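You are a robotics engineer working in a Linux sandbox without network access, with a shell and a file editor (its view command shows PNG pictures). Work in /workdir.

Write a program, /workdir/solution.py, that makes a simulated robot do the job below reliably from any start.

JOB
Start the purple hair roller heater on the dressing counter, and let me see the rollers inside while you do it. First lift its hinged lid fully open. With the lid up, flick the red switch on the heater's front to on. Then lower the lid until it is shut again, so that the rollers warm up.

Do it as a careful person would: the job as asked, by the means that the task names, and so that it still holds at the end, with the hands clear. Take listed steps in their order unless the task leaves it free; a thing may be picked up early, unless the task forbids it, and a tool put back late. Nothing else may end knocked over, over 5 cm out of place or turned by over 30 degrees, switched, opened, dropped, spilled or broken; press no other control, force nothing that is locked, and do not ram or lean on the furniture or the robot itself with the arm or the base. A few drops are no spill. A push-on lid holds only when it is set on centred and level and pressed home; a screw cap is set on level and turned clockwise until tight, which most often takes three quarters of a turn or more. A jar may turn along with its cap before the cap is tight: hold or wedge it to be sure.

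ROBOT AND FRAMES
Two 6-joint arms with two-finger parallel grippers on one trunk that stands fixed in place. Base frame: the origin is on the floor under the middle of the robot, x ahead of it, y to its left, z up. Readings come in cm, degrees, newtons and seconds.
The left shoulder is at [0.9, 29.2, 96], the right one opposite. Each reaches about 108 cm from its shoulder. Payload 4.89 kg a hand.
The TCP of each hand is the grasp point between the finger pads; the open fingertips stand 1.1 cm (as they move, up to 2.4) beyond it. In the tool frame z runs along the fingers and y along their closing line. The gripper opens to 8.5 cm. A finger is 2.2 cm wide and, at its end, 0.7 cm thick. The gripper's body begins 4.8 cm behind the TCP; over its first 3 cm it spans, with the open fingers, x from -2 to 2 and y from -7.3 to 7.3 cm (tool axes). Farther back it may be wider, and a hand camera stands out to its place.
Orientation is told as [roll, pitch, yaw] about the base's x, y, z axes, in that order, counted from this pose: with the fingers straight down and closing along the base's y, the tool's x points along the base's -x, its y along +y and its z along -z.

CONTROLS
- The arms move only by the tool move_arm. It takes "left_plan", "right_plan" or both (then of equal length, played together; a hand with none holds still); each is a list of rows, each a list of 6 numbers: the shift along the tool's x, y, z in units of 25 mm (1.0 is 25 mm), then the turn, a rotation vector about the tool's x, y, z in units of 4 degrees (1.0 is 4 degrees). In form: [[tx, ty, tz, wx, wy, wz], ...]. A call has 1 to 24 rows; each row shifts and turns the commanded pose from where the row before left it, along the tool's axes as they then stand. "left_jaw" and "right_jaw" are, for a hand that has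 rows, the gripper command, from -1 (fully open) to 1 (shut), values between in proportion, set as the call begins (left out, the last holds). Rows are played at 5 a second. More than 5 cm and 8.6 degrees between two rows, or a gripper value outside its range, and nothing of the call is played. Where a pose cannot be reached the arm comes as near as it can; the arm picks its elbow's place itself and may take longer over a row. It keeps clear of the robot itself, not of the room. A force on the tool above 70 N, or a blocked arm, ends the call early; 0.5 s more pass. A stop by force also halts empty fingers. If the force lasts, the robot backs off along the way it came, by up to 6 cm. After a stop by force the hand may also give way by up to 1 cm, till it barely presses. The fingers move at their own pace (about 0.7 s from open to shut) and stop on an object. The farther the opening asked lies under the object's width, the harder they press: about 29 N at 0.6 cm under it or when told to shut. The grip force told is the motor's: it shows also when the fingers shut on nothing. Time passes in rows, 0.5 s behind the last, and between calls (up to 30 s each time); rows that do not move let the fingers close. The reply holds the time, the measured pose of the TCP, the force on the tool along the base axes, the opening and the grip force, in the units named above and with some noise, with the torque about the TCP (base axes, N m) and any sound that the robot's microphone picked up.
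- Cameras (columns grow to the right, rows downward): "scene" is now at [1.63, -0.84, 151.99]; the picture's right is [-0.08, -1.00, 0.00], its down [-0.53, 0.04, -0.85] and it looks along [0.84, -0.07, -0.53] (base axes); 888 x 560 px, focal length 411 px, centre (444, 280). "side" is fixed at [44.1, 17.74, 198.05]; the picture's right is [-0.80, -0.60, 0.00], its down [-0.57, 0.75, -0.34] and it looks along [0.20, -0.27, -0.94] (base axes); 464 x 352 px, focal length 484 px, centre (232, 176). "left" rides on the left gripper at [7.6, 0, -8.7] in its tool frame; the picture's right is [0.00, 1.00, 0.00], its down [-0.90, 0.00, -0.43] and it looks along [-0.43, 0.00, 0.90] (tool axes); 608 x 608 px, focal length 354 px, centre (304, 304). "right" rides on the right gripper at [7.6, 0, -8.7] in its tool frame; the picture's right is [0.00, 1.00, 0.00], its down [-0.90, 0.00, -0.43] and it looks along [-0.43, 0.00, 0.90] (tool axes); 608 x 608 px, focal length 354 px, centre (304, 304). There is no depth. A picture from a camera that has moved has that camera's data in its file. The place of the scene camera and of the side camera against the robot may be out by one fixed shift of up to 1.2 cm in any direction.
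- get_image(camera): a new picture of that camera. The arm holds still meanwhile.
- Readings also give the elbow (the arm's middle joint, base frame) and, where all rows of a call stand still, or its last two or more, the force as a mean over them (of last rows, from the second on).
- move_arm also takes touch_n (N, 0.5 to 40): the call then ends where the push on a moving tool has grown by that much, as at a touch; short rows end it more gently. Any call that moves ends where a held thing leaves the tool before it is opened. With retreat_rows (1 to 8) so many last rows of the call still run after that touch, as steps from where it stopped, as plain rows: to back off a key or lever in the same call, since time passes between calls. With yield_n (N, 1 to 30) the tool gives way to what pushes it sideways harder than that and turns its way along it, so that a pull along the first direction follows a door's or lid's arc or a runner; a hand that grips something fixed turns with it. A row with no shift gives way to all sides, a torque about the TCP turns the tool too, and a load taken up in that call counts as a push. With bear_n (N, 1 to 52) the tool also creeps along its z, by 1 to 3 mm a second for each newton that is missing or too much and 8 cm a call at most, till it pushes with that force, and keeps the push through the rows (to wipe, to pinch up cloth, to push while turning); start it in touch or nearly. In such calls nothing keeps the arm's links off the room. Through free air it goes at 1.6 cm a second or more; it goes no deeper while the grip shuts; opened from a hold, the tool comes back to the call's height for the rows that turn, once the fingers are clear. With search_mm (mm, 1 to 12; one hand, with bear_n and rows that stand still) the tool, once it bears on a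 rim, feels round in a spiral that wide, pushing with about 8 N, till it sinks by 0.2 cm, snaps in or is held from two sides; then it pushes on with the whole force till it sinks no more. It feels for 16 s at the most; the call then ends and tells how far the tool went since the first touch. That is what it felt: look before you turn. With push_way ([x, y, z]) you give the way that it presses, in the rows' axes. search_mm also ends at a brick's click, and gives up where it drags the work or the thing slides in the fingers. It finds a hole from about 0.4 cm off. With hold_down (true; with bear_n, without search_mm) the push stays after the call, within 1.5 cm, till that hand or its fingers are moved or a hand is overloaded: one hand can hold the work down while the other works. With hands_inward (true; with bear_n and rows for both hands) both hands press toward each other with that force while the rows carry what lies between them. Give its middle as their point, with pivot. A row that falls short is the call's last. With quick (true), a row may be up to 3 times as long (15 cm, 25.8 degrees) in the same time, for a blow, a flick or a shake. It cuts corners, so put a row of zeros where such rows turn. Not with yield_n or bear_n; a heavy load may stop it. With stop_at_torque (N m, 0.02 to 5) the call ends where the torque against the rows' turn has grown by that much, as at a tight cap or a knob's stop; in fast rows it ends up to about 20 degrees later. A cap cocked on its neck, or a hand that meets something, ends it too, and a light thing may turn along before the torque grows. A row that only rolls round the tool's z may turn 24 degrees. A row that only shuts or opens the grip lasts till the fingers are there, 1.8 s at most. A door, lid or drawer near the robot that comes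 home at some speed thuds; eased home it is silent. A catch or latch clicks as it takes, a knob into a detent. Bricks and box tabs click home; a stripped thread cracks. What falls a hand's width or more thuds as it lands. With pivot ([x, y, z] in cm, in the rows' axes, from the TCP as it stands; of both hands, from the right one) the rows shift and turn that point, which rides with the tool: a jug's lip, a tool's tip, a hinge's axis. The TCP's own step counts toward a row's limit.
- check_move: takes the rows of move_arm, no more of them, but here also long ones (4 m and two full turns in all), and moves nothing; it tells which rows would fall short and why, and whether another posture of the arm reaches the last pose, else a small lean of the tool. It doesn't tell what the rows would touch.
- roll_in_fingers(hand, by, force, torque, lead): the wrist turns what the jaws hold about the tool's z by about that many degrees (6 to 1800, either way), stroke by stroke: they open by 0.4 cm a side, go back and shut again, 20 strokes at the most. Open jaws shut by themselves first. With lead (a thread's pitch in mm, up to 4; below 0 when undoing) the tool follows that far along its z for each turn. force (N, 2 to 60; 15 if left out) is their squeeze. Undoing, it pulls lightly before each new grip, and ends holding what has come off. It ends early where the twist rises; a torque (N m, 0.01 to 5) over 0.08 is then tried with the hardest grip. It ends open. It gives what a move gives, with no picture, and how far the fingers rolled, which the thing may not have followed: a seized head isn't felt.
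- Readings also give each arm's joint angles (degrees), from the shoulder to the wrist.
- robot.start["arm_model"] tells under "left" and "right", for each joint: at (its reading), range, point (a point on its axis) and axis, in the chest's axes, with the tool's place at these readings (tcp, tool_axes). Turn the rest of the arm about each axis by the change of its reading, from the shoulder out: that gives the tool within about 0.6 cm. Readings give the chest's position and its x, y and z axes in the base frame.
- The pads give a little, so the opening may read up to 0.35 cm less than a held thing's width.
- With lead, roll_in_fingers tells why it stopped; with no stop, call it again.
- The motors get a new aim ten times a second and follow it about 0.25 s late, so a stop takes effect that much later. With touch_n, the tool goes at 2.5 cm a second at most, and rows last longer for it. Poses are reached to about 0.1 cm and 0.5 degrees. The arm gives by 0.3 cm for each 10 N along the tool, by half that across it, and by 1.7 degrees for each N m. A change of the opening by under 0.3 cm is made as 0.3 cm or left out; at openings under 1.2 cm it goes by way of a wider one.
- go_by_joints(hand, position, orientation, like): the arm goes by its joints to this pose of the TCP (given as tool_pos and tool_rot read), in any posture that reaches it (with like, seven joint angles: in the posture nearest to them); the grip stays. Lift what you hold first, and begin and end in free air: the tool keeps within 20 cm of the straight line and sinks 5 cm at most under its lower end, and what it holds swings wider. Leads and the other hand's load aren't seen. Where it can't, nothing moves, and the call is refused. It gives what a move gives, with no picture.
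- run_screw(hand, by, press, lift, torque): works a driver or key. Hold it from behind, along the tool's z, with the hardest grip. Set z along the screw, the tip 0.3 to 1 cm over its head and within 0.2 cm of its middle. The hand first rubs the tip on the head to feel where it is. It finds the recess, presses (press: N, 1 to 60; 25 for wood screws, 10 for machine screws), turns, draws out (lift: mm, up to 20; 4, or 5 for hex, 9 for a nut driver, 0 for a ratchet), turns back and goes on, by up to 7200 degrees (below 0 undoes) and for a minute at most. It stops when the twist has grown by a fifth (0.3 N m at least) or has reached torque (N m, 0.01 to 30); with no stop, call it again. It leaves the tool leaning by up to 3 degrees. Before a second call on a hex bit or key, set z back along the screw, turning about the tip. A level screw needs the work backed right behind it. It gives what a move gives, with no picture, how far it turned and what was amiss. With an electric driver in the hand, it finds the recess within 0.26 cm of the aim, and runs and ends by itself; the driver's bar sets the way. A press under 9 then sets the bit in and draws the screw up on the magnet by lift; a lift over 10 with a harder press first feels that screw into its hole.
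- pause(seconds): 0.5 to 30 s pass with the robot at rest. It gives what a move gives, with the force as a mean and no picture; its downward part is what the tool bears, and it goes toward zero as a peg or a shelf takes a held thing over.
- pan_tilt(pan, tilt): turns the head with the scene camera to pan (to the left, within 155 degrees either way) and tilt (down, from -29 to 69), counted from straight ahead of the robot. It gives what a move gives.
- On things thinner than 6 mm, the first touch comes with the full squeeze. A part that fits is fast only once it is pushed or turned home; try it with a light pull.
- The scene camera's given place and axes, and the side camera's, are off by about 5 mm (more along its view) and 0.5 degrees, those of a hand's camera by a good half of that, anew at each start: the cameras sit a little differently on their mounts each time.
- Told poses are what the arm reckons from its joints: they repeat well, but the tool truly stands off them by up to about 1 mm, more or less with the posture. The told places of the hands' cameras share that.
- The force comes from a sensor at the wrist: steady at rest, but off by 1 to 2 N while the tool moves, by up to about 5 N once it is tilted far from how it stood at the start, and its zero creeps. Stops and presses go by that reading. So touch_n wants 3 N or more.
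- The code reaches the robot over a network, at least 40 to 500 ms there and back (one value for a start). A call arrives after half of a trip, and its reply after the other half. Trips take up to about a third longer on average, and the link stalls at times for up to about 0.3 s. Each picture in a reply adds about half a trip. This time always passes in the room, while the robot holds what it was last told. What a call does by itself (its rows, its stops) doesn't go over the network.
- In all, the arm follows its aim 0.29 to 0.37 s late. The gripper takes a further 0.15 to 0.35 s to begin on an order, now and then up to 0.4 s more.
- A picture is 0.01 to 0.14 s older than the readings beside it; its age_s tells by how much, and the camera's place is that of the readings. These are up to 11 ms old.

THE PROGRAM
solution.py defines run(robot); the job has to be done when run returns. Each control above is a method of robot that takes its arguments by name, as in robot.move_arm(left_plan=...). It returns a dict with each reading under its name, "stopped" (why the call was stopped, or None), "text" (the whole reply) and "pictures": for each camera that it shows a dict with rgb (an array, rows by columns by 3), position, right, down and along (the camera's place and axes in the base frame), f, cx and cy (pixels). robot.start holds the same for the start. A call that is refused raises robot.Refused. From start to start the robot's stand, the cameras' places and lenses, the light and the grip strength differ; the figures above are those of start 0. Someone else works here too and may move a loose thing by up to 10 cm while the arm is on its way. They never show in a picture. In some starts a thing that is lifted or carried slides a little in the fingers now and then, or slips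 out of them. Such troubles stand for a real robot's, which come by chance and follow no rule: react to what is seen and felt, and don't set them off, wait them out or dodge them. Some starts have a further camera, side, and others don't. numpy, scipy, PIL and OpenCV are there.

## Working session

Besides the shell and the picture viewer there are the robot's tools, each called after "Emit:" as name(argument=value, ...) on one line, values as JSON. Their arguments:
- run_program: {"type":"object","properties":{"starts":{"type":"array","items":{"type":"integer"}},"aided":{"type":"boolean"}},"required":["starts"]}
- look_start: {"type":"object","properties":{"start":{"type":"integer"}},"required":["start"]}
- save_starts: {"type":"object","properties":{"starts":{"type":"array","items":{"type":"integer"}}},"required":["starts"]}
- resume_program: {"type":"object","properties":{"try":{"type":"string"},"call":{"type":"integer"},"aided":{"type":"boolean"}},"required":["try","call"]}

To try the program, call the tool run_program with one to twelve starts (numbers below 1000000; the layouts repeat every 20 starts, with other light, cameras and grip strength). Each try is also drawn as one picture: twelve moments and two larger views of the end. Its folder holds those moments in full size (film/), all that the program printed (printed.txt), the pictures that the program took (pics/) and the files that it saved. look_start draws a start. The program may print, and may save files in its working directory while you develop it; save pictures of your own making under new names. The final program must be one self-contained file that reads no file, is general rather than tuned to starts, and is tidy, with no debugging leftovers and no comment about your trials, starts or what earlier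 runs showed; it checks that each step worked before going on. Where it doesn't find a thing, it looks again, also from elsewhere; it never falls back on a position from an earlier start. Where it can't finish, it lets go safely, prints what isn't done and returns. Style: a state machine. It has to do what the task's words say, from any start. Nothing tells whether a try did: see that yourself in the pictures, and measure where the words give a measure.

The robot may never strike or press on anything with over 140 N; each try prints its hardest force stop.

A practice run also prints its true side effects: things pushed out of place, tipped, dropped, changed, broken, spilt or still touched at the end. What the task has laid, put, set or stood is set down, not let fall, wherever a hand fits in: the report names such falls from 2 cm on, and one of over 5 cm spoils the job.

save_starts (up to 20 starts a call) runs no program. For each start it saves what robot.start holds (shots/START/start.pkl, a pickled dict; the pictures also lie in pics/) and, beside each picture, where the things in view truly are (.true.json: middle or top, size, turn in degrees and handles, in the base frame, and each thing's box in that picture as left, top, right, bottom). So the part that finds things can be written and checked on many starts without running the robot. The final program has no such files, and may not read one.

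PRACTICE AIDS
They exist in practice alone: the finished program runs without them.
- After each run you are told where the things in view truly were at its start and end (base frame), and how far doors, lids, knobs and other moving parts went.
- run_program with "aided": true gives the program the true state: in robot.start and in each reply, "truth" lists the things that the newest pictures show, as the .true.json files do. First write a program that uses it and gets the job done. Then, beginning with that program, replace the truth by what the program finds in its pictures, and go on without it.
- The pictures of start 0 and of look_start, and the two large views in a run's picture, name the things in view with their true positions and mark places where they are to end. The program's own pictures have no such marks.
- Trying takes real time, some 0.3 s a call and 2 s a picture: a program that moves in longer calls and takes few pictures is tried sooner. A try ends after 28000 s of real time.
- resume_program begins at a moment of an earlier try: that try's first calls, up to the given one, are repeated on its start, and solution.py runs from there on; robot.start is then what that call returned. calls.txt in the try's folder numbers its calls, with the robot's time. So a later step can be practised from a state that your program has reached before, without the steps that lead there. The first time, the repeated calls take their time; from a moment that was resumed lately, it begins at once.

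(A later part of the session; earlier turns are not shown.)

View /workdir/work/m0.png

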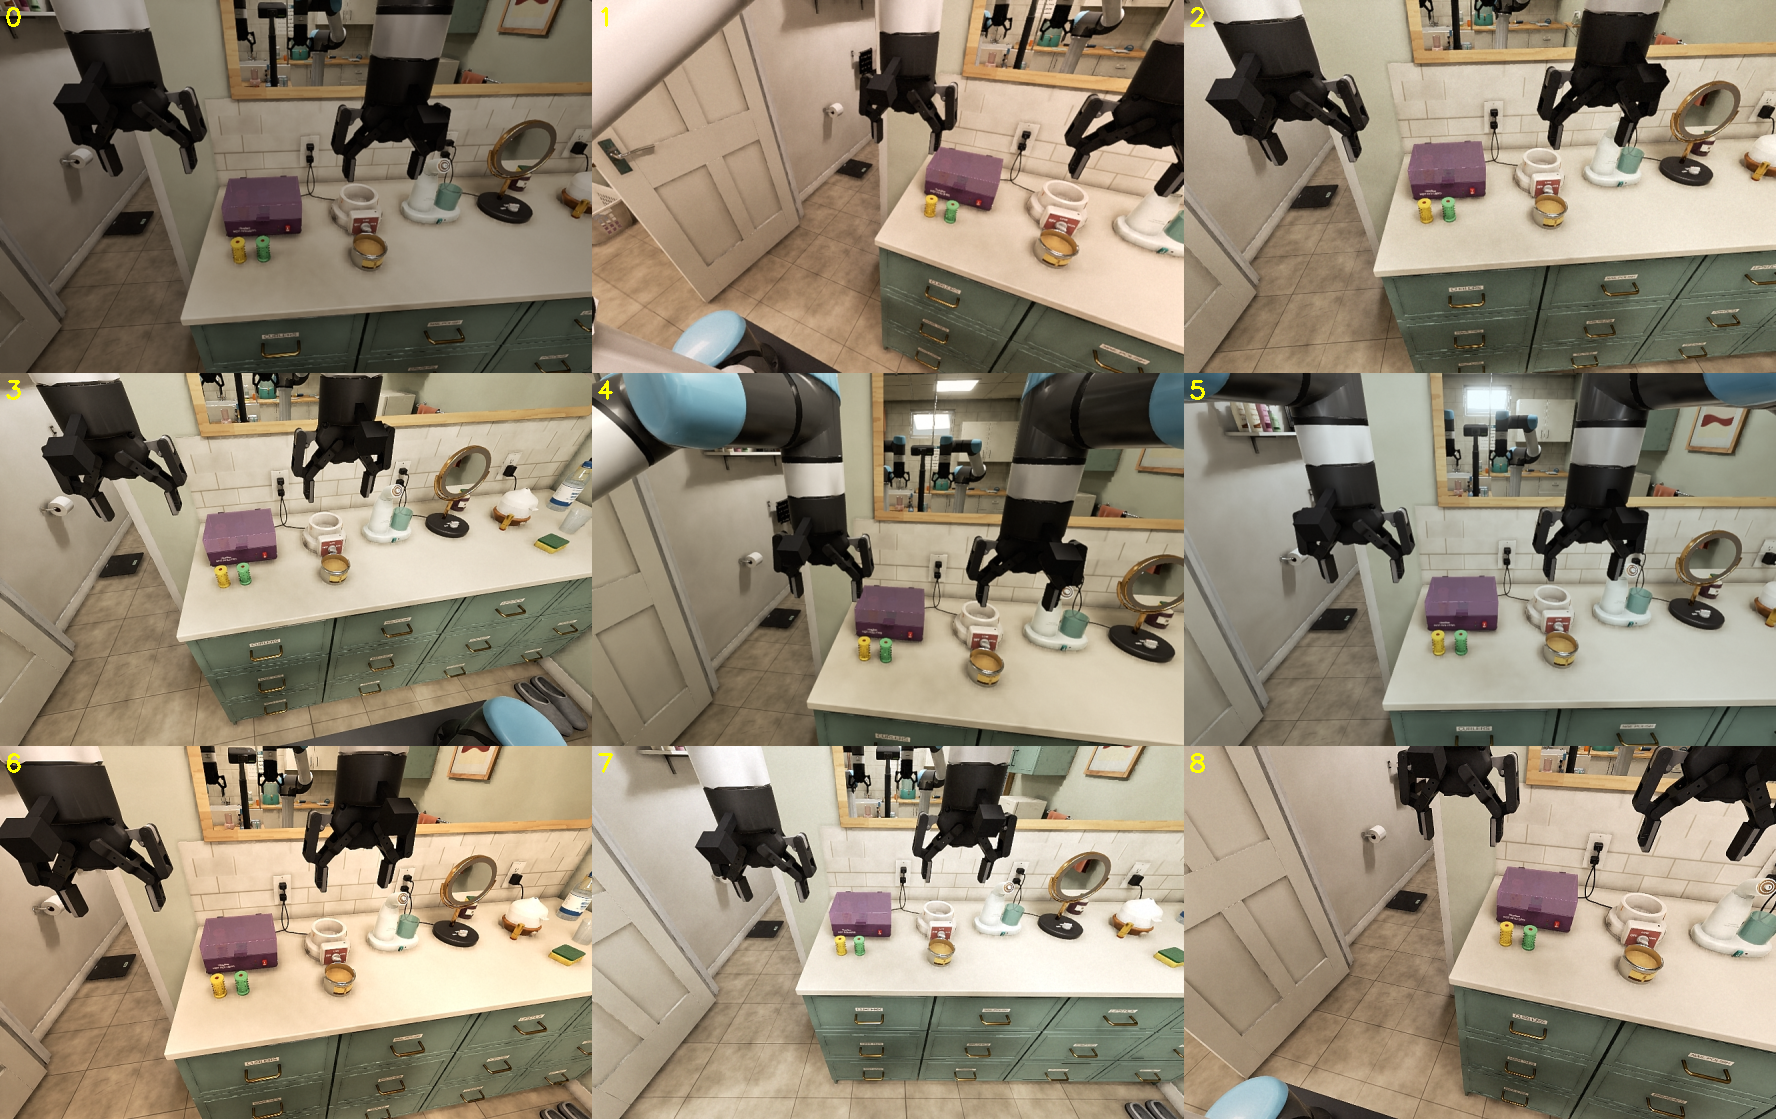

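View /workdir/work/m1.png

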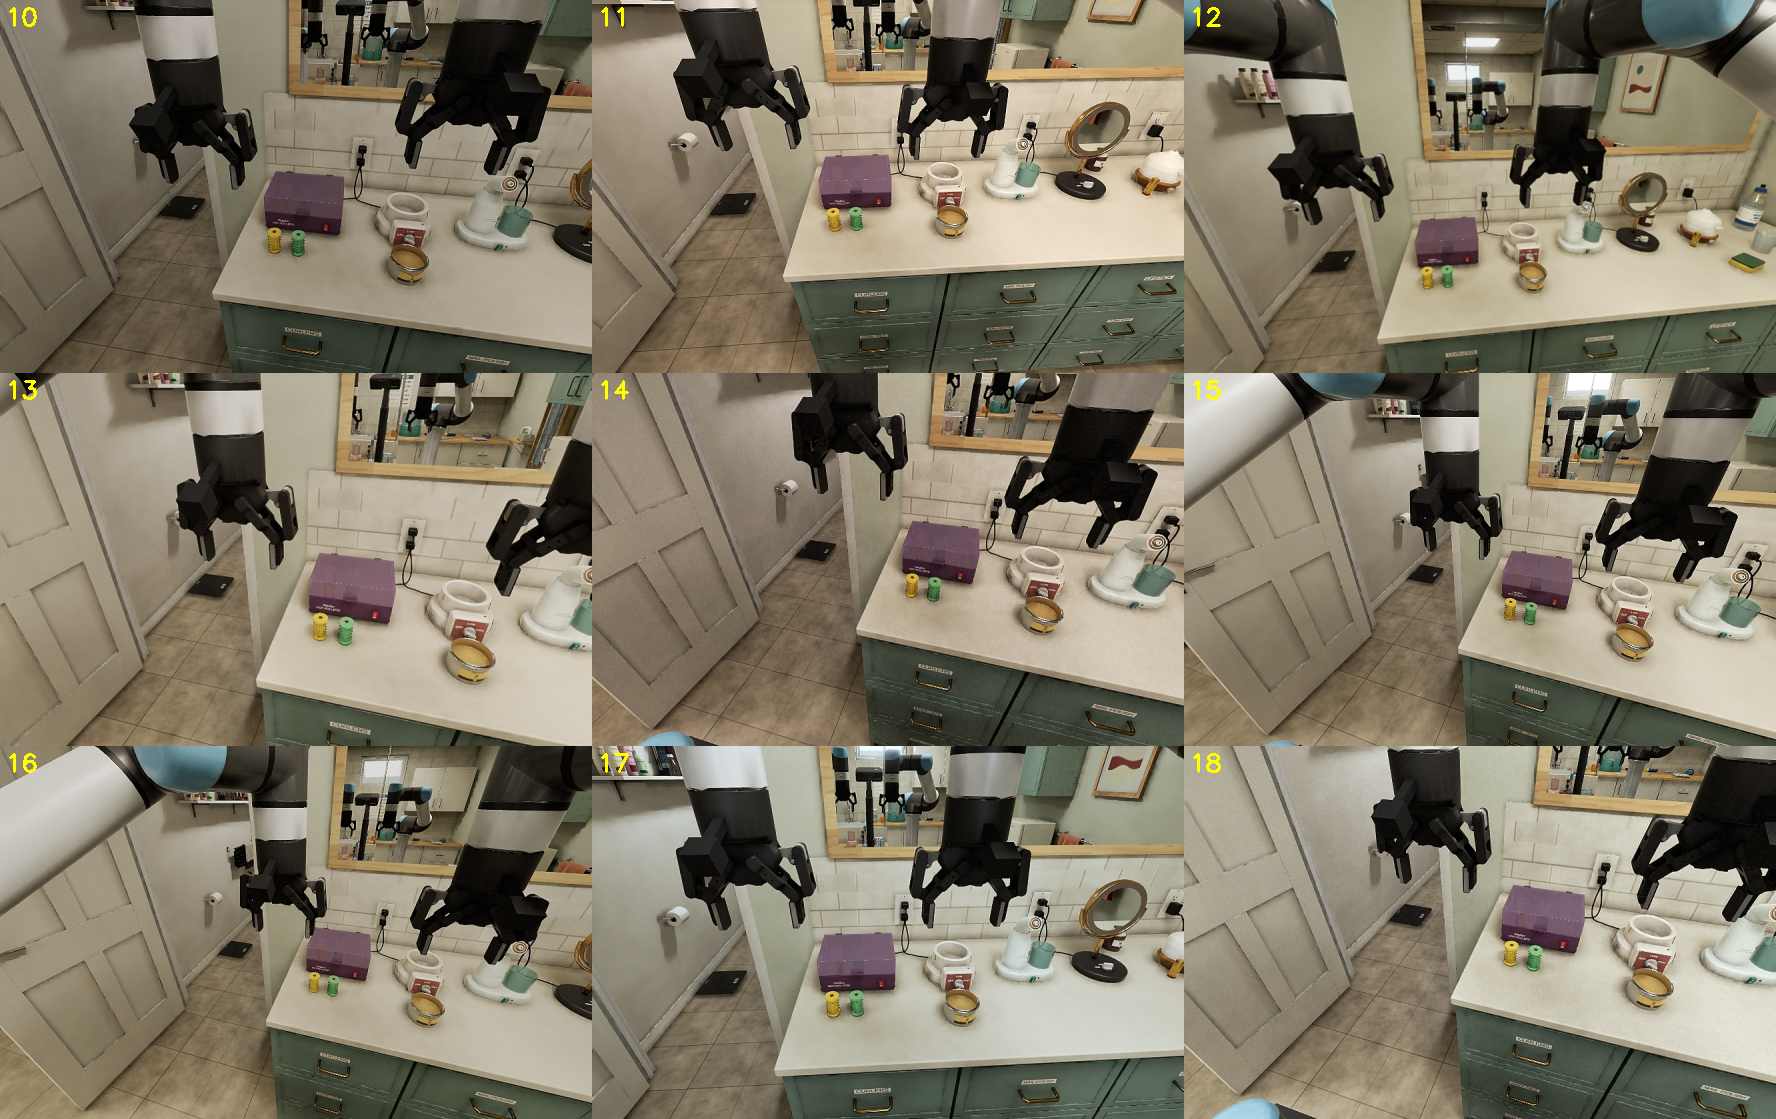

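```bash
cd /workdir; cat > work/zoom.py <<'E'
import pickle,json,numpy as np,cv2
from PIL import Image
ims=[]
for s,c in [(13,'scene'),(18,'scene'),(0,'side'),(2,'side'),(3,'right'),(6,'left')]:
    d=pickle.load(open(f'shots/{s}/start.pkl','rb'))
    t=json.load(open(f'shots/{s}/pics/000_{c}.true.json'))['things'][0]['box']
    im=d['pictures'][c]['rgb']
    cx,cy=(t[0]+t[2])//2,(t[1]+t[3])//2+10
    M=np.float32([[3,0,300-3*cx],[0,3,300-3*cy]])
    ims.append(cv2.warpAffine(im,M,(600,600),flags=cv2.INTER_CUBIC))
Image.fromarray(np.vstack([np.hstack(ims[:3]),np.hstack(ims[3:])])).save('work/z.png')
E
python3 work/zoom.py
```

```text
(no output)
```

View /workdir/work/z.png

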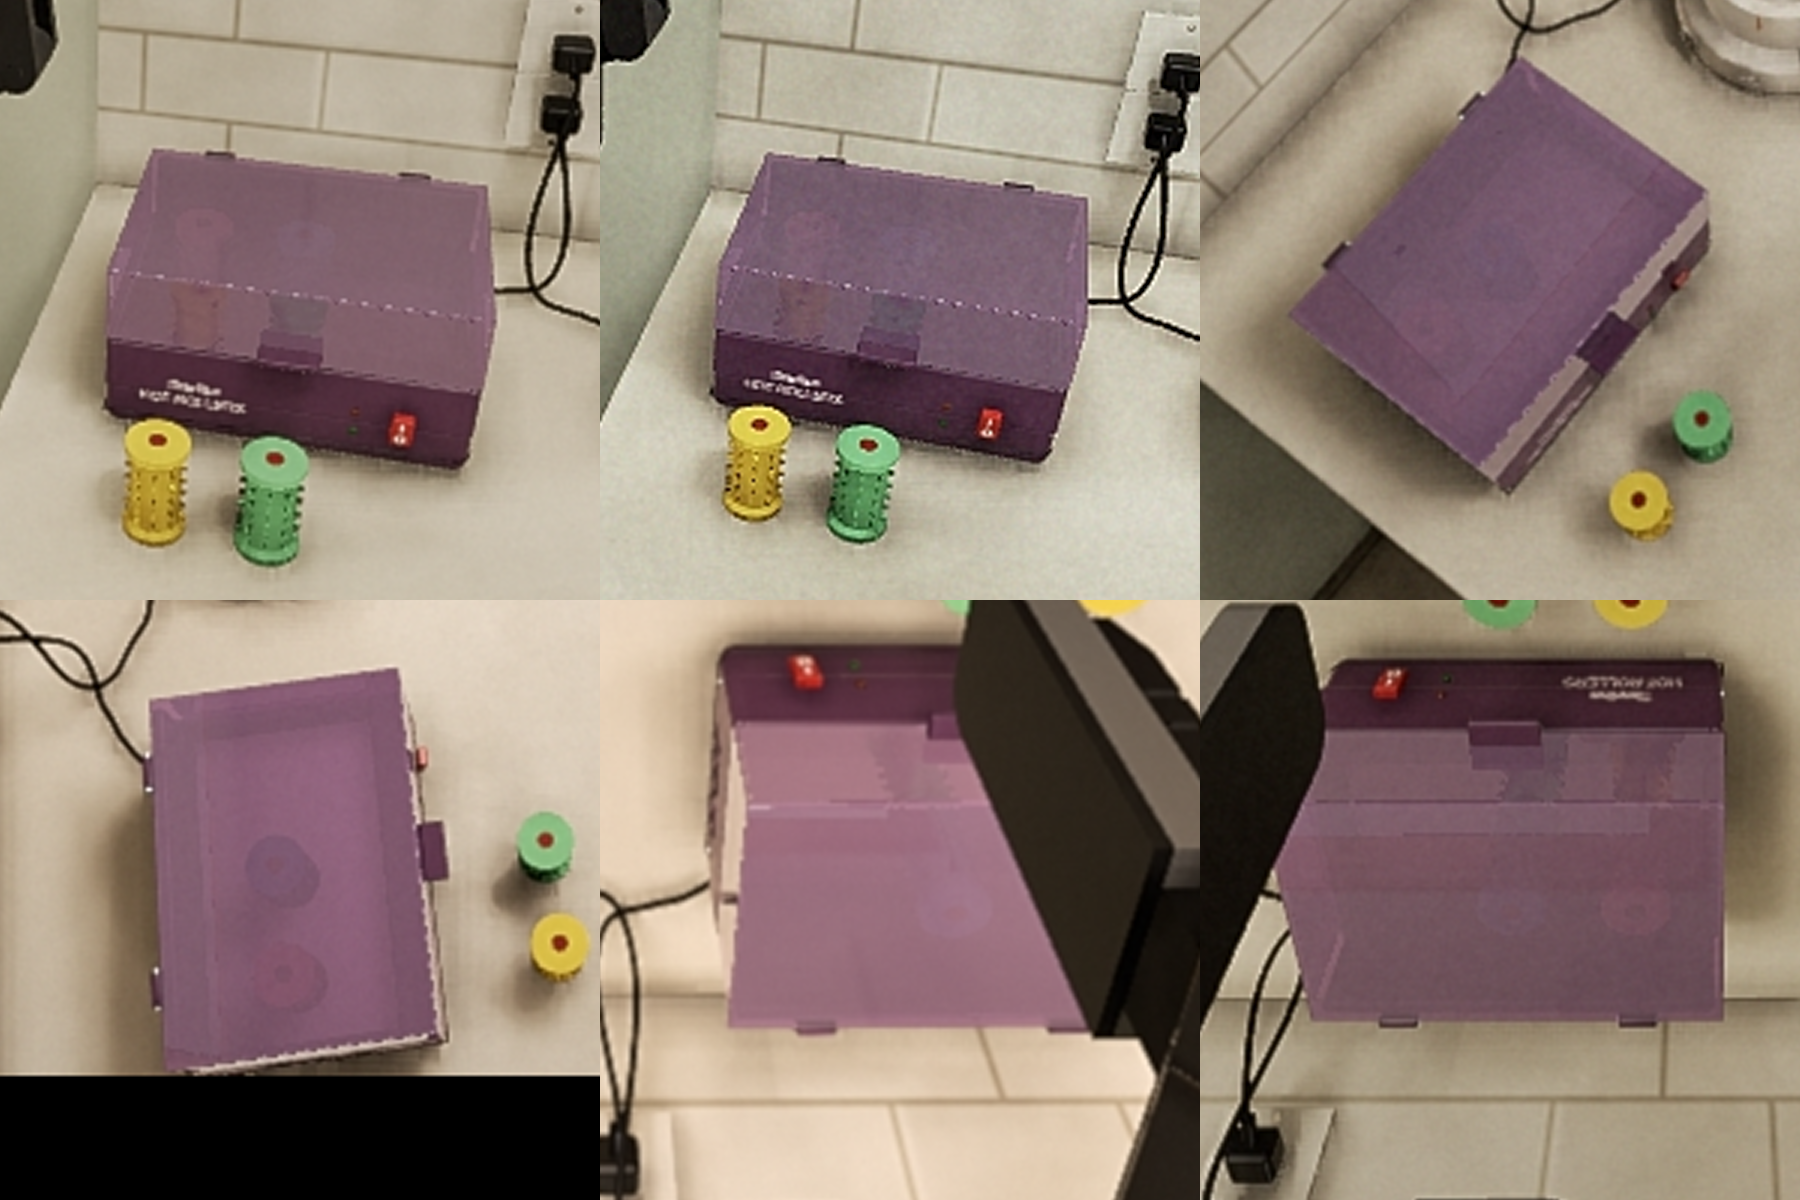

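```bash
cd /workdir; cat > work/kin.py <<'E'
import pickle,numpy as np
from scipy.spatial.transform import Rotation as Rot
from scipy.optimize import least_squares
d=pickle.load(open('/workdir/shots/0/start.pkl','rb'))
AM=d['arm_model']; C=np.array([0,0,96.])
def fk(h,q,pts=False):
    m=AM[h]; R=np.eye(3); t=np.zeros(3); P=[]
    for i in range(7):
        a=np.array(m['axis'][i]); p=np.array(m['point'][i])
        P.append(R@p+t+C)
        if np.linalg.norm(a)<.5: continue
        Ri=Rot.from_rotvec(a/np.linalg.norm(a)*np.radians(q[i]-m['at'][i])).as_matrix()
        t=t+R@(p-Ri@p); R=R@Ri
    T=R@np.array(m['tcp'])+t+C; A=R@np.array(m['tool_axes']).T
    return (T,A,P) if pts else (T,A)
def ik(h,p,A,q0):
    idx=[0,1,3,4,5,6]
    def f(x):
        q=np.zeros(7); q[idx]=x
        T,B=fk(h,q)
        return np.r_[T-p,Rot.from_matrix(B@A.T).as_rotvec()*30]
    r=least_squares(f,np.array(q0,float)[idx])
    q=np.zeros(7); q[idx]=r.x
    return q,np.linalg.norm(r.fun)
def tool(pitch,yaw=0,roll=0):
    p=np.radians(pitch)
    z=np.array([np.cos(p),0,-np.sin(p)]); x=np.array([np.sin(p),0,np.cos(p)]); y=np.cross(z,x)
    return Rot.from_euler('z',yaw,degrees=True).as_matrix()@np.c_[x,y,z]@Rot.from_euler('z',roll,degrees=True).as_matrix()
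if __name__=='__main__':
    np.set_printoptions(precision=1,suppress=True,linewidth=150)
    for h in('left','right'):
        q0=np.array(AM[h]['at']); q0[6]-=180
        for name,p,ps in[('tab',[73.3,5,99.5],[20,30,45,60]),('tab',[68.3,10,99.5],[20,30,45,60]),('open',[90.5,5,122.6],[10,20,30,40,50,55,60]),('open',[90.5,10,122.6],[10,20,30,40,50,55,60]),('sw',[68,-2.5,95.5],[30,45,60]),('sw',[73,2.5,95.5],[30,45,60]),('look',[50,5,120],[30,45,60,90])]:
            for pi in ps:
                q,e=ik(h,np.array(p),tool(pi),q0)
                T,A,P=fk(h,q,True)
                print(h,name,p,pi,q,round(e,2),'elbow',P[3],'w1',P[4],'w2',P[5])
E
python3 work/kin.py
```

```text
left tab [73.3, 5, 99.5] 20 [  26.3   40.1    0.    99.9  207.8  114.6 -170.4] 0.0 elbow [ 30.2  29.2 128.5] w1 [52.8 18.  98.5] w2 [47.2  6.7 98.5]
left tab [73.3, 5, 99.5] 30 [  25.6   35.2    0.    99.5  192.   111.9 -166.6] 0.0 elbow [ 27.8  30.8 130.7] w1 [ 52.9  18.8 103.2] w2 [ 47.5   7.3 103.2]
left tab [73.3, 5, 99.5] 45 [  24.    30.5    0.    94.9  167.9  106.7 -162.5] 0.0 elbow [ 25.4  32.6 132.6] w1 [ 54.6  19.6 109.9] w2 [ 49.4   8.  109.9]
left tab [73.3, 5, 99.5] 60 [  22.2   29.7    0.    86.3  144.1  100.9 -160.5] 0.0 elbow [ 25.2  33.4 132.9] w1 [ 57.8  20.1 115.8] w2 [ 53.    8.3 115.8]
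left tab [68.3, 10, 99.5] 20 [  23.7   34.     0.   112.5  214.9  112.2 -171.5] 0.0 elbow [ 27.5  31.8 131.2] w1 [47.3 23.1 98.5] w2 [42.2 11.5 98.5]
left tab [68.3, 10, 99.5] 30 [  22.9   28.5    0.   112.   198.4  109.7 -168.1] 0.0 elbow [ 24.4  33.5 133.4] w1 [ 47.4  23.8 103.1] w2 [ 42.4  12.1 103.1]
left tab [68.3, 10, 99.5] 45 [  21.3   22.9    0.   107.4  173.3  104.9 -164.6] 0.0 elbow [ 21.1  35.4 135.2] w1 [ 49.   24.5 109.8] w2 [ 44.4  12.7 109.8]
left tab [68.3, 10, 99.5] 60 [  19.5   21.3    0.    99.2  149.1   99.6 -162.9] 0.0 elbow [ 20.3  36.2 135.6] w1 [ 52.2  24.9 115.7] w2 [ 47.9  12.9 115.7]
left open [90.5, 5, 122.6] 10 [  20.5   44.6    0.    59.1  183.   110.2 -176.3] 0.0 elbow [ 33.7  30.9 126.3] w1 [ 69.4  17.5 117. ] w2 [ 64.9   5.6 117. ]
left open [90.5, 5, 122.6] 20 [  20.2   41.9    0.    57.   167.7  108.9 -172.8] 0.0 elbow [ 32.4  31.5 127.6] w1 [ 68.7  18.2 121.6] w2 [ 64.4   6.2 121.6]
left open [90.5, 5, 122.6] 30 [  19.7   41.     0.    51.7  151.2  107.  -169.8] 0.0 elbow [ 32.   31.9 128.1] w1 [ 68.9  18.7 126.2] w2 [ 64.6   6.8 126.2]
left open [90.5, 5, 122.6] 40 [  19.1   42.5    0.    42.6  133.5  104.5 -167.5] 0.0 elbow [ 32.9  31.9 127.3] w1 [ 69.8  19.2 130.7] w2 [ 65.7   7.2 130.7]
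left open [90.5, 5, 122.6] 50 [  18.4   47.7    0.    27.   113.3  101.7 -165.7] 0.0 elbow [ 35.6  31.4 124.6] w1 [ 71.5  19.5 134.9] w2 [ 67.5   7.5 134.9]
left open [90.5, 5, 122.6] 55 [  18.    54.3    0.    11.5   99.5  100.2 -165.1] 0.0 elbow [ 38.6  30.7 120.8] w1 [ 72.6  19.6 136.9] w2 [ 68.7   7.6 136.9]
left open [90.5, 5, 122.6] 60 [  17.4   59.3    0.    -0.    89.5   98.4 -165. ] 1.18 elbow [ 40.6  30.4 117.7] w1 [ 72.8  20.3 137.8] w2 [ 69.    8.2 137.8]
left open [90.5, 10, 122.6] 10 [  16.5   40.9    0.    65.5  186.1  106.3 -177. ] 0.0 elbow [ 32.5  33.4 128.1] w1 [ 68.5  22.7 117. ] w2 [ 64.9  10.5 117. ]
left open [90.5, 10, 122.6] 20 [  16.3   38.2    0.    63.3  170.8  105.3 -174.3] 0.0 elbow [ 31.   34.  129.4] w1 [ 67.9  23.2 121.5] w2 [ 64.3  11.  121.5]
left open [90.5, 10, 122.6] 30 [  15.9   37.2    0.    58.3  154.5  103.7 -171.9] 0.0 elbow [ 30.5  34.3 129.9] w1 [ 68.1  23.6 126.1] w2 [ 64.6  11.4 126.1]
left open [90.5, 10, 122.6] 40 [  15.4   38.3    0.    49.9  137.1  101.7 -170. ] 0.0 elbow [ 31.2  34.4 129.4] w1 [ 69.   24.  130.6] w2 [ 65.6  11.7 130.6]
left open [90.5, 10, 122.6] 50 [  14.7   42.2    0.    37.   118.2   99.4 -168.6] 0.0 elbow [ 33.4  34.1 127.5] w1 [ 70.7  24.3 134.8] w2 [ 67.4  12.  134.9]
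left open [90.5, 10, 122.6] 55 [  14.4   45.9    0.    27.4  107.5   98.2 -168.1] 0.0 elbow [ 35.4  33.7 125.6] w1 [ 71.8  24.4 136.8] w2 [ 68.6  12.1 136.8]
left open [90.5, 10, 122.6] 60 [  14.1   53.4    0.    10.3   93.    97.  -167.7] 0.0 elbow [ 38.9  33.  121.3] w1 [ 73.   24.4 138.7] w2 [ 69.9  12.1 138.7]
left sw [68, -2.5, 95.5] 30 [  34.5   39.8    0.    98.5  193.2  119.4 -161. ] 0.0 elbow [ 28.   26.  128.7] w1 [49.5 11.2 99.4] w2 [42.3  0.8 99.4]
left sw [68, -2.5, 95.5] 45 [  32.5   34.2    0.    95.3  169.7  112.3 -155.7] 0.0 elbow [ 25.8  28.6 131.2] w1 [ 51.3  12.3 106.2] w2 [ 44.4   1.6 106.2]
left sw [68, -2.5, 95.5] 60 [  30.2   32.4    0.    88.1  147.   104.6 -153.3] 0.0 elbow [ 25.3  30.  131.9] w1 [ 54.5  13.  112. ] w2 [ 48.2   2.  112. ]
left sw [73, 2.5, 95.5] 30 [  27.9   40.3    0.    97.8  194.9  113.9 -165.2] 0.0 elbow [ 30.   28.5 128.4] w1 [53.1 16.3 99.2] w2 [47.2  5.1 99.2]
left sw [73, 2.5, 95.5] 45 [  26.2   35.1    0.    94.2  171.2  108.2 -160.8] 0.0 elbow [ 27.6  30.6 130.8] w1 [ 54.8  17.2 105.9] w2 [ 49.2   5.8 105.9]
left sw [73, 2.5, 95.5] 60 [  24.3   33.6    0.    86.4  147.8  101.9 -158.6] 0.0 elbow [ 27.1  31.7 131.4] w1 [ 58.1  17.7 111.8] w2 [ 52.8   6.1 111.8]
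left look [50, 5, 120] 30 [  40.2   -1.4    0.   112.9  164.4  124.  -157.1] 0.0 elbow [  4.8  42.1 138.5] w1 [ 32.6  18.6 124.1] w2 [ 24.4   8.9 124.1]
left look [50, 5, 120] 45 [  37.    -3.4    0.   104.5  139.7  115.2 -152. ] 0.0 elbow [  3.5  43.  138.4] w1 [ 34.3  19.8 130.9] w2 [ 26.6   9.7 130.9]
left look [50, 5, 120] 60 [  33.3   -1.6    0.    94.3  118.5  105.9 -150.3] 0.0 elbow [  4.6  42.1 138.5] w1 [ 37.3  20.6 136.6] w2 [ 30.4   9.9 136.6]
left look [50, 5, 120] 90 [  26.6    9.8    0.    70.9   80.7   90.  -153.4] 0.0 elbow [ 12.1  38.1 137.9] w1 [ 46.7  20.8 144.2] w2 [ 41.1   9.5 144.2]
right tab [73.3, 5, 99.5] 20 [  34.6   46.2    0.    86.9  199.2  122.2 -166.7] 0.0 elbow [ 30.9 -24.  125.4] w1 [54.4 -7.7 98.6] w2 [47.2  2.7 98.6]
right tab [73.3, 5, 99.5] 30 [  33.7   41.6    0.    86.8  183.7  118.7 -161.6] 0.0 elbow [ 29.1 -25.8 127.8] w1 [ 54.6  -8.7 103.4] w2 [ 47.6   1.8 103.4]
right tab [73.3, 5, 99.5] 45 [  31.9   37.5    0.    82.5  160.3  111.9 -156.3] 0.0 elbow [ 27.6 -27.7 129.7] w1 [ 56.4  -9.8 110.1] w2 [ 49.7   1.  110.1]
right tab [73.3, 5, 99.5] 60 [  29.8   37.1    0.    73.7  137.4  104.4 -153.6] 0.0 elbow [ 27.9 -28.7 129.9] w1 [ 59.7 -10.5 116. ] w2 [ 53.4   0.6 116. ]
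right tab [68.3, 10, 99.5] 20 [  40.9   46.4    0.    86.3  196.9  128.  -163.5] 0.0 elbow [ 28.8 -21.3 125.3] w1 [50.6 -2.4 98.8] w2 [42.3  7.2 98.8]
right tab [68.3, 10, 99.5] 30 [  39.9   41.6    0.    86.5  181.1  123.7 -157.3] 0.0 elbow [ 27.2 -23.4 127.8] w1 [ 50.9  -3.6 103.6] w2 [ 42.7   6.1 103.6]
right tab [68.3, 10, 99.5] 45 [  37.8   37.2    0.    82.6  158.1  115.7 -151.3] 0.0 elbow [ 25.9 -25.7 129.9] w1 [ 52.8  -4.8 110.4] w2 [ 45.    5.2 110.4]
right tab [68.3, 10, 99.5] 60 [  35.3   36.6    0.    74.2  136.   106.8 -148.5] 0.0 elbow [ 26.3 -26.8 130.1] w1 [ 56.1  -5.6 116.2] w2 [ 48.8   4.8 116.2]
right open [90.5, 5, 122.6] 10 [  27.7   54.5    0.    41.   174.2  117.3 -174.8] 0.0 elbow [ 36.3 -25.3 120.7] w1 [ 70.8  -7.1 117. ] w2 [ 64.9   4.1 117. ]
right open [90.5, 5, 122.6] 20 [  27.3   51.9    0.    38.9  158.6  115.6 -170. ] 0.0 elbow [ 35.4 -26.  122.2] w1 [ 70.2  -8.  121.6] w2 [ 64.4   3.3 121.6]
right open [90.5, 5, 122.6] 30 [  26.7   52.     0.    32.   141.1  112.9 -165.9] 0.0 elbow [ 35.6 -26.3 122.2] w1 [ 70.4  -8.8 126.3] w2 [ 64.7   2.6 126.3]
right open [90.5, 5, 122.6] 40 [  26.    57.     0.    15.7  119.6  109.6 -162.6] 0.0 elbow [ 37.7 -25.8 119.2] w1 [ 71.4  -9.4 130.8] w2 [ 65.8   2.  130.8]
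right open [90.5, 5, 122.6] 50 [  24.8   62.6    0.     0.   102.   105.2 -161.1] 1.87 elbow [ 40.  -25.6 115.6] w1 [ 71.6 -11.  133.6] w2 [ 66.2   0.6 133.6]
right open [90.5, 5, 122.6] 55 [  24.1   61.9    0.     0.    98.2  102.9 -160.7] 3.21 elbow [ 39.9 -26.  116. ] w1 [ 71.5 -11.9 134.5] w2 [ 66.3  -0.3 134.5]
right open [90.5, 5, 122.6] 60 [  23.5   61.3    0.     0.    94.6  100.7 -160.4] 4.6 elbow [ 39.9 -26.5 116.4] w1 [ 71.4 -12.8 135.2] w2 [ 66.4  -1.2 135.2]
right open [90.5, 10, 122.6] 10 [  31.    62.1    0.    26.2  166.7  120.4 -174.1] 0.0 elbow [ 37.9 -22.1 115.8] w1 [ 71.5  -1.9 117. ] w2 [ 64.9   9.  117. ]
right open [90.5, 10, 122.6] 20 [  30.6   59.9    0.    23.8  150.7  118.5 -168.6] 0.0 elbow [ 37.3 -22.7 117.3] w1 [ 70.9  -2.9 121.7] w2 [ 64.4   8.  121.7]
right open [90.5, 10, 122.6] 30 [  29.9   63.     0.    10.7  129.9  115.6 -164. ] 0.0 elbow [ 38.5 -22.5 115.3] w1 [ 71.1  -3.8 126.4] w2 [ 64.7   7.2 126.4]
right open [90.5, 10, 122.6] 40 [  28.8   65.6    0.     0.   113.5  111.1 -161.2] 1.62 elbow [ 39.6 -22.7 113.6] w1 [ 70.9  -5.5 129.7] w2 [ 64.7   5.6 129.7]
right open [90.5, 10, 122.6] 50 [  27.5   63.8    0.     0.   104.9  106.3 -159.5] 3.97 elbow [ 39.5 -23.8 114.8] w1 [ 70.7  -7.5 132.1] w2 [ 64.8   3.8 132.1]
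right open [90.5, 10, 122.6] 55 [  26.9   63.     0.     0.   101.   103.9 -159. ] 5.24 elbow [ 39.5 -24.3 115.3] w1 [ 70.6  -8.5 133.1] w2 [ 64.9   2.9 133.1]
right open [90.5, 10, 122.6] 60 [  26.2   62.4    0.     0.    97.4  101.5 -158.5] 6.57 elbow [ 39.5 -24.7 115.7] w1 [ 70.6  -9.4 133.9] w2 [ 65.    2.  133.9]
right sw [68, -2.5, 95.5] 30 [  30.3   36.8    0.   104.8  197.9  115.9 -163.7] 0.0 elbow [ 27.6 -28.5 130. ] w1 [ 48.6 -16.3  99.3] w2 [42.2 -5.3 99.3]
right sw [68, -2.5, 95.5] 45 [  28.4   30.9    0.   101.5  173.8  109.7 -159.1] 0.0 elbow [ 24.9 -31.  132.5] w1 [ 50.3 -17.2 106. ] w2 [ 44.3  -6.1 106. ]
right sw [68, -2.5, 95.5] 60 [  26.2   28.8    0.    94.3  150.4  102.8 -156.9] 0.0 elbow [ 24.1 -32.3 133.2] w1 [ 53.5 -17.8 111.9] w2 [ 47.9  -6.4 111.9]
right sw [73, 2.5, 95.5] 30 [  32.    43.3    0.    91.5  190.5  117.3 -162.7] 0.0 elbow [ 30.4 -26.  126.9] w1 [ 54.  -11.2  99.3] w2 [47.3 -0.5 99.3]
right sw [73, 2.5, 95.5] 45 [  30.2   38.3    0.    88.   167.2  110.8 -157.6] 0.0 elbow [ 28.4 -28.1 129.3] w1 [ 55.7 -12.3 106.1] w2 [ 49.3  -1.3 106.1]
right sw [73, 2.5, 95.5] 60 [  28.1   37.1    0.    80.2  144.3  103.6 -155.2] 0.0 elbow [ 28.3 -29.3 129.9] w1 [ 59.  -12.9 111.9] w2 [ 53.   -1.7 111.9]
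right look [50, 5, 120] 30 [  49.1    9.6    0.   100.2  158.5  130.9 -150. ] 0.0 elbow [ 10.1 -36.2 137.9] w1 [ 34.3  -8.3 124.6] w2 [ 24.7   0.  124.6]
right look [50, 5, 120] 45 [  45.9    7.6    0.    92.3  134.7  120.5 -143.9] 0.0 elbow [  9.4 -37.5 138.1] w1 [ 36.3  -9.7 131.4] w2 [ 27.2  -0.9 131.4]
right look [50, 5, 120] 60 [  42.2    9.2    0.    82.1  114.5  109.6 -141.9] 0.0 elbow [ 10.6 -36.9 137.9] w1 [ 39.6 -10.6 137. ] w2 [ 31.1  -1.2 137. ]
right look [50, 5, 120] 90 [  34.9   20.2    0.    57.6   77.7   90.  -145.1] 0.0 elbow [ 17.6 -33.  135.9] w1 [ 49.  -11.1 144.2] w2 [ 41.8  -0.7 144.2]
```

```bash
cd /workdir; cat > work/lib.py <<'E'
import pickle
import numpy as np
from scipy.spatial.transform import Rotation as Rot
np.set_printoptions(precision=2,suppress=True,linewidth=160)
R0=np.diag([-1.,1.,-1.])
def tool(pitch,yaw=0,roll=0):
    p=np.radians(pitch)
    z=np.array([np.cos(p),0,-np.sin(p)]); x=np.array([np.sin(p),0,np.cos(p)]); y=np.cross(z,x)
    return Rot.from_euler('z',yaw,degrees=True).as_matrix()@np.c_[x,y,z]@Rot.from_euler('z',roll,degrees=True).as_matrix()
class Arm:
    def __init__(s,robot,hand):
        s.robot=robot; s.hand=hand; s.last=robot.start; s.n=0
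    def get(s,k): return np.array(s.last[s.hand+'_'+k],float)
    @property
    def pos(s): return s.get('tool_pos')
    @property
    def R(s): return Rot.from_euler('xyz',s.get('tool_rot'),degrees=True).as_matrix()@R0
    def rows(s,poses):
        p,R=s.pos,s.R; rows=[]
        for q,Q in poses:
            rows.append([*map(float,R.T@(np.array(q)-p)/2.5),*map(float,np.degrees(Rot.from_matrix(R.T@Q).as_rotvec())/4)])
            p,R=np.array(q),Q
        return rows
    def play(s,rows,jaw=None,tag='',**kw):
        a={s.hand+'_plan':rows}
        if jaw is not None: a[s.hand+'_jaw']=jaw
        s.last=s.robot.move_arm(**a,**kw); s.show(tag); return s.last
    def show(s,tag=''):
        r=s.last
        tr=[(t['name'][14:],t.get('now')) for t in r.get('truth',[]) if 'heater' in t['name']] if isinstance(r.get('truth'),list) else r.get('truth')
        print(tag,'t',r['time'],'p',s.pos,'pitch %.1f'%np.degrees(np.arcsin(-s.R[2,2])),'F',s.get('contact_force'),'T',s.get('ft_torque'),'w',s.get('grip_width'),s.get('grip_force'),r['stopped'],tr,[l for l in r['text'].split('\n') if 'sound' in l.lower() or 'hear' in l.lower()],list(r.get('pictures',{})))
    def line(s,q,Q=None,step=3.,turn=7.):
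        p,R=s.pos,s.R; Q=R if Q is None else Q; q=np.array(q,float)
        w=Rot.from_matrix(R.T@Q).as_rotvec()
        n=int(max(1,np.ceil(np.linalg.norm(q-p)/step),np.ceil(np.degrees(np.linalg.norm(w))/turn)))
        return [(p+(q-p)*k/n,R@Rot.from_rotvec(w*k/n).as_matrix()) for k in range(1,n+1)]
    def go(s,q,Q=None,step=3.,turn=7.,jaw=None,tag='',**kw):
        P=s.line(q,Q,step,turn)
        for i in range(0,len(P),24):
            r=s.play(s.rows(P[i:i+24]),jaw,tag,**kw)
            if r['stopped']: break
        return r
    def jaw(s,w,n=4,tag='jaw'):
        return s.play([[0]*6]*n,jaw=float(np.clip(1-2*w/8.5,-1,1)),tag=tag)
    def shot(s,name,cam=None):
        cam=cam or s.hand
        r=s.robot.get_image(camera=cam)
        pickle.dump({k:v for k,v in r.items()},open(name+'.pkl','wb'))
        print('shot',name,[(t['name'],t.get('now')) for t in r.get('truth',[])] if isinstance(r.get('truth'),list) else r.get('truth'))
        return r
E
cat > work/e1.py <<'E'
def run(robot):
    print(robot.start.get('truth'))
    a=Arm(robot,'left')
    T={t['name']:t for t in robot.start['truth']}
    h=np.array(T['roller heater lid']['handles'][0]); sw=np.array(T['roller heater switch']['centre'])
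    r=a.play([[0,0,0,0,0,22.5/4]]*8,tag='flip')
    print(r['text'],r.keys())
    a.go(h+[-20,0,24],tool(45),tag='look1'); a.shot('l1')
    print(a.last['text'])
    a.go(h+[-10,0,9],tool(40),tag='look2'); a.shot('l2'); a.shot('l2s','scene'); a.shot('l2side','side')
    a.go(h+[-5,0,3.5],tool(35),tag='look3'); a.shot('l3'); a.shot('l3r','right')
    a.go(h+[-7,-7.5,3],tool(35),tag='look4'); a.shot('l4')
    a.go(h+[-7,-7.5,10],tool(45),tag='up')
    a.go(h+[0,0,10],tool(70),tag='look5'); a.shot('l5')
    a.go(h+[-3,-12,8],tool(45,45),tag='look6'); a.shot('l6')
    print(a.last['text'])
E
cat work/lib.py work/e1.py > solution.py
```

```text
(no output)
```

Emit:
run_program(starts=[0], aided=true)

```text
start 0: the program ran to its end; ended at 20 s after 17 calls; force stops 0; side effects: none; picture: runs/002_start0/film.png
truly, at the start (base frame, cm): roller heater lid middle [76.4, 5.0, 102.7], turned to -0.0 degrees (shut 0.0, open 100.0); roller heater switch middle [69.1, -2.5, 94.9], turned to -12.0 degrees (shut -12.0, open 12.0); wax tin bail middle [55.0, -25.5, 96.8], turned to 90.0 degrees (shut 90.0, open 0.0)
truly, at the end (base frame, cm): roller heater lid middle [76.4, 5.0, 102.7], turned to -0.0 degrees (shut 0.0, open 100.0); roller heater switch middle [69.1, -2.5, 94.9], turned to -12.0 degrees (shut -12.0, open 12.0); green hot roller middle [61.0, 5.0, 94.4], turned 0.0 degrees; roller heater middle [78.0, 5.0, 97.2], turned -90.0 degrees; wax warmer dial middle [67.1, -27.0, 95.2], turned to 0.0 degrees (shut 0.0, open 140.0); yellow hot roller middle [61.0, 12.0, 94.4], turned -30.0 degrees; wax tin bail middle [55.0, -25.5, 96.8], turned to 90.0 degrees (shut 90.0, open 0.0); wax tin middle [58.0, -25.0, 94.1], turned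 -80.0 degrees; wax warmer middle [77.3, -27.0, 96.0], turned -90.0 degrees; wax warmer cord middle [92.1, -14.9, 96.9]; roller heater cord middle [92.4, -10.6, 95.1]; wax warmer plug middle [100.3, -13.0, 108.6], turned -90.0 degrees; roller heater plug middle [100.3, -13.0, 103.4], turned -90.0 degrees; curlers drawer middle [60.0, 1.0, 70.2], slid to 0.0 (shut 0.0, open 35.0)
truly, parts that move: roller heater lid turns from 0 (shut) to 100 (open) degrees: -0 at the start, -0 to -0 on the way, -0 at the end; roller heater switch turns from -12 (shut) to 12 (open) degrees: -12 at the start, -12 to -12 on the way, -12 at the end; wax tin bail turns from 90 (shut) to 0 (open) degrees: 90 at the start, 90 to 90 on the way, 90 at the end; wax warmer dial turns from 0 (shut) to 140 (open) degrees: 0 at the start, 0 to 0 on the way, 0 at the end; curlers drawer slides from 0 (shut) to 350 (open) mm: 0 at the start, 0 to 0 on the way, 0 at the end
 [('roller heater lid', -0.0), ('roller heater switch', -12.0), ('green hot roller', None), ('yellow hot roller', None), ('roller heater', None), ('wax tin bail', 90.0), ('wax tin', None), ('wax warmer dial', 0.0), ('wax warmer', None), ('curlers drawer', 0.0), ('roller heater cord', None), ('wax warmer cord', None), ('roller heater plug', None), ('wax warmer plug', None)]
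up t 14.8 p [ 61.22  -2.46 109.53] pitch 44.7 F [ 0.9 -1.1  2.1] T [0.08 0.38 0.04] w 8.51 0.1 None [('lid', -0.0), ('switch', -12.0), ('', None), ('cord', None), ('plug', None)] [] []
look5 t 16.5 p [ 68.31   5.09 109.48] pitch 70.2 F [0.6 0.2 1.6] T [-0.07  0.22 -0.03] w 8.51 0.1 None [('lid', -0.0), ('switch', -12.0), ('', None), ('cord', None), ('plug', None)] [] []
shot l5 [('roller heater lid', -0.0), ('roller heater switch', -12.0), ('green hot roller', None), ('roller heater', None), ('yellow hot roller', None), ('roller heater cord', None), ('wax warmer cord', None), ('wax warmer dial', 0.0), ('wax tin bail', 90.0), ('wax tin', None), ('wax warmer', None), ('wax warmer plug', None), ('roller heater plug', None), ('curlers drawer', 0.0)]
look6 t 19.5 p [ 65.35  -7.09 107.45] pitch 44.5 F [-0.5  3.  -0.5] T [-0.29 -0.04 -0.33] w 8.51 0.1 None [('lid', -0.0), ('switch', -12.0), ('', None), ('cord', None), ('plug', None)] [] []
shot l6 [('roller heater lid', -0.0), ('roller heater switch', -12.0), ('green hot roller', None), ('roller heater', None), ('wax warmer dial', 0.0), ('wax tin bail', 90.0), ('yellow hot roller', None), ('wax tin', None), ('wax warmer', None), ('wax warmer cord', None), ('roller heater cord', None), ('wax warmer plug', None), ('roller heater plug', None), ('curlers drawer', 0.0)]
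time: 19.5
left_tool_pos: [65.35, -7.09, 107.45]
left_tool_rot: [0.2, 45.5, -134.8]
left_contact_force: [-0.5, 3.0, -0.5]
left_ft_torque: [-0.29, -0.04, -0.33]
left_grip_width: 8.51
left_grip_force: 0.1
left_joint angles: [42.4, 39.8, 0.0, 57.0, 99.5, 135.4, -93.5]
left_elbow: [25.62, 23.1, 128.58]
right_tool_pos: [35.87, -14.78, 133.11]
right_tool_rot: [0.0, 0.0, 0.0]
right_contact_force: [0.8, 0.1, 0.6]
right_ft_torque: [-0.02, 0.12, 0.01]
right_grip_width: 8.51
right_grip_force: 0.1
right_joint angles: [23.0, -8.1, 0.0, 68.8, 60.6, 90.0, 23.0]
right_elbow: [0.18, -43.7, 138.07]
left joints allow a turn about the tool's z of: [80.0, -270.0]
chest position: [-0.02, 0.01, 96.0]
chest axes: [[1.0, -0.0001, 0.0], [0.0001, 1.0, 0.0001], [0.0, -0.0001, 1.0]]
head pan, tilt: [-4.7, 32.2]
```

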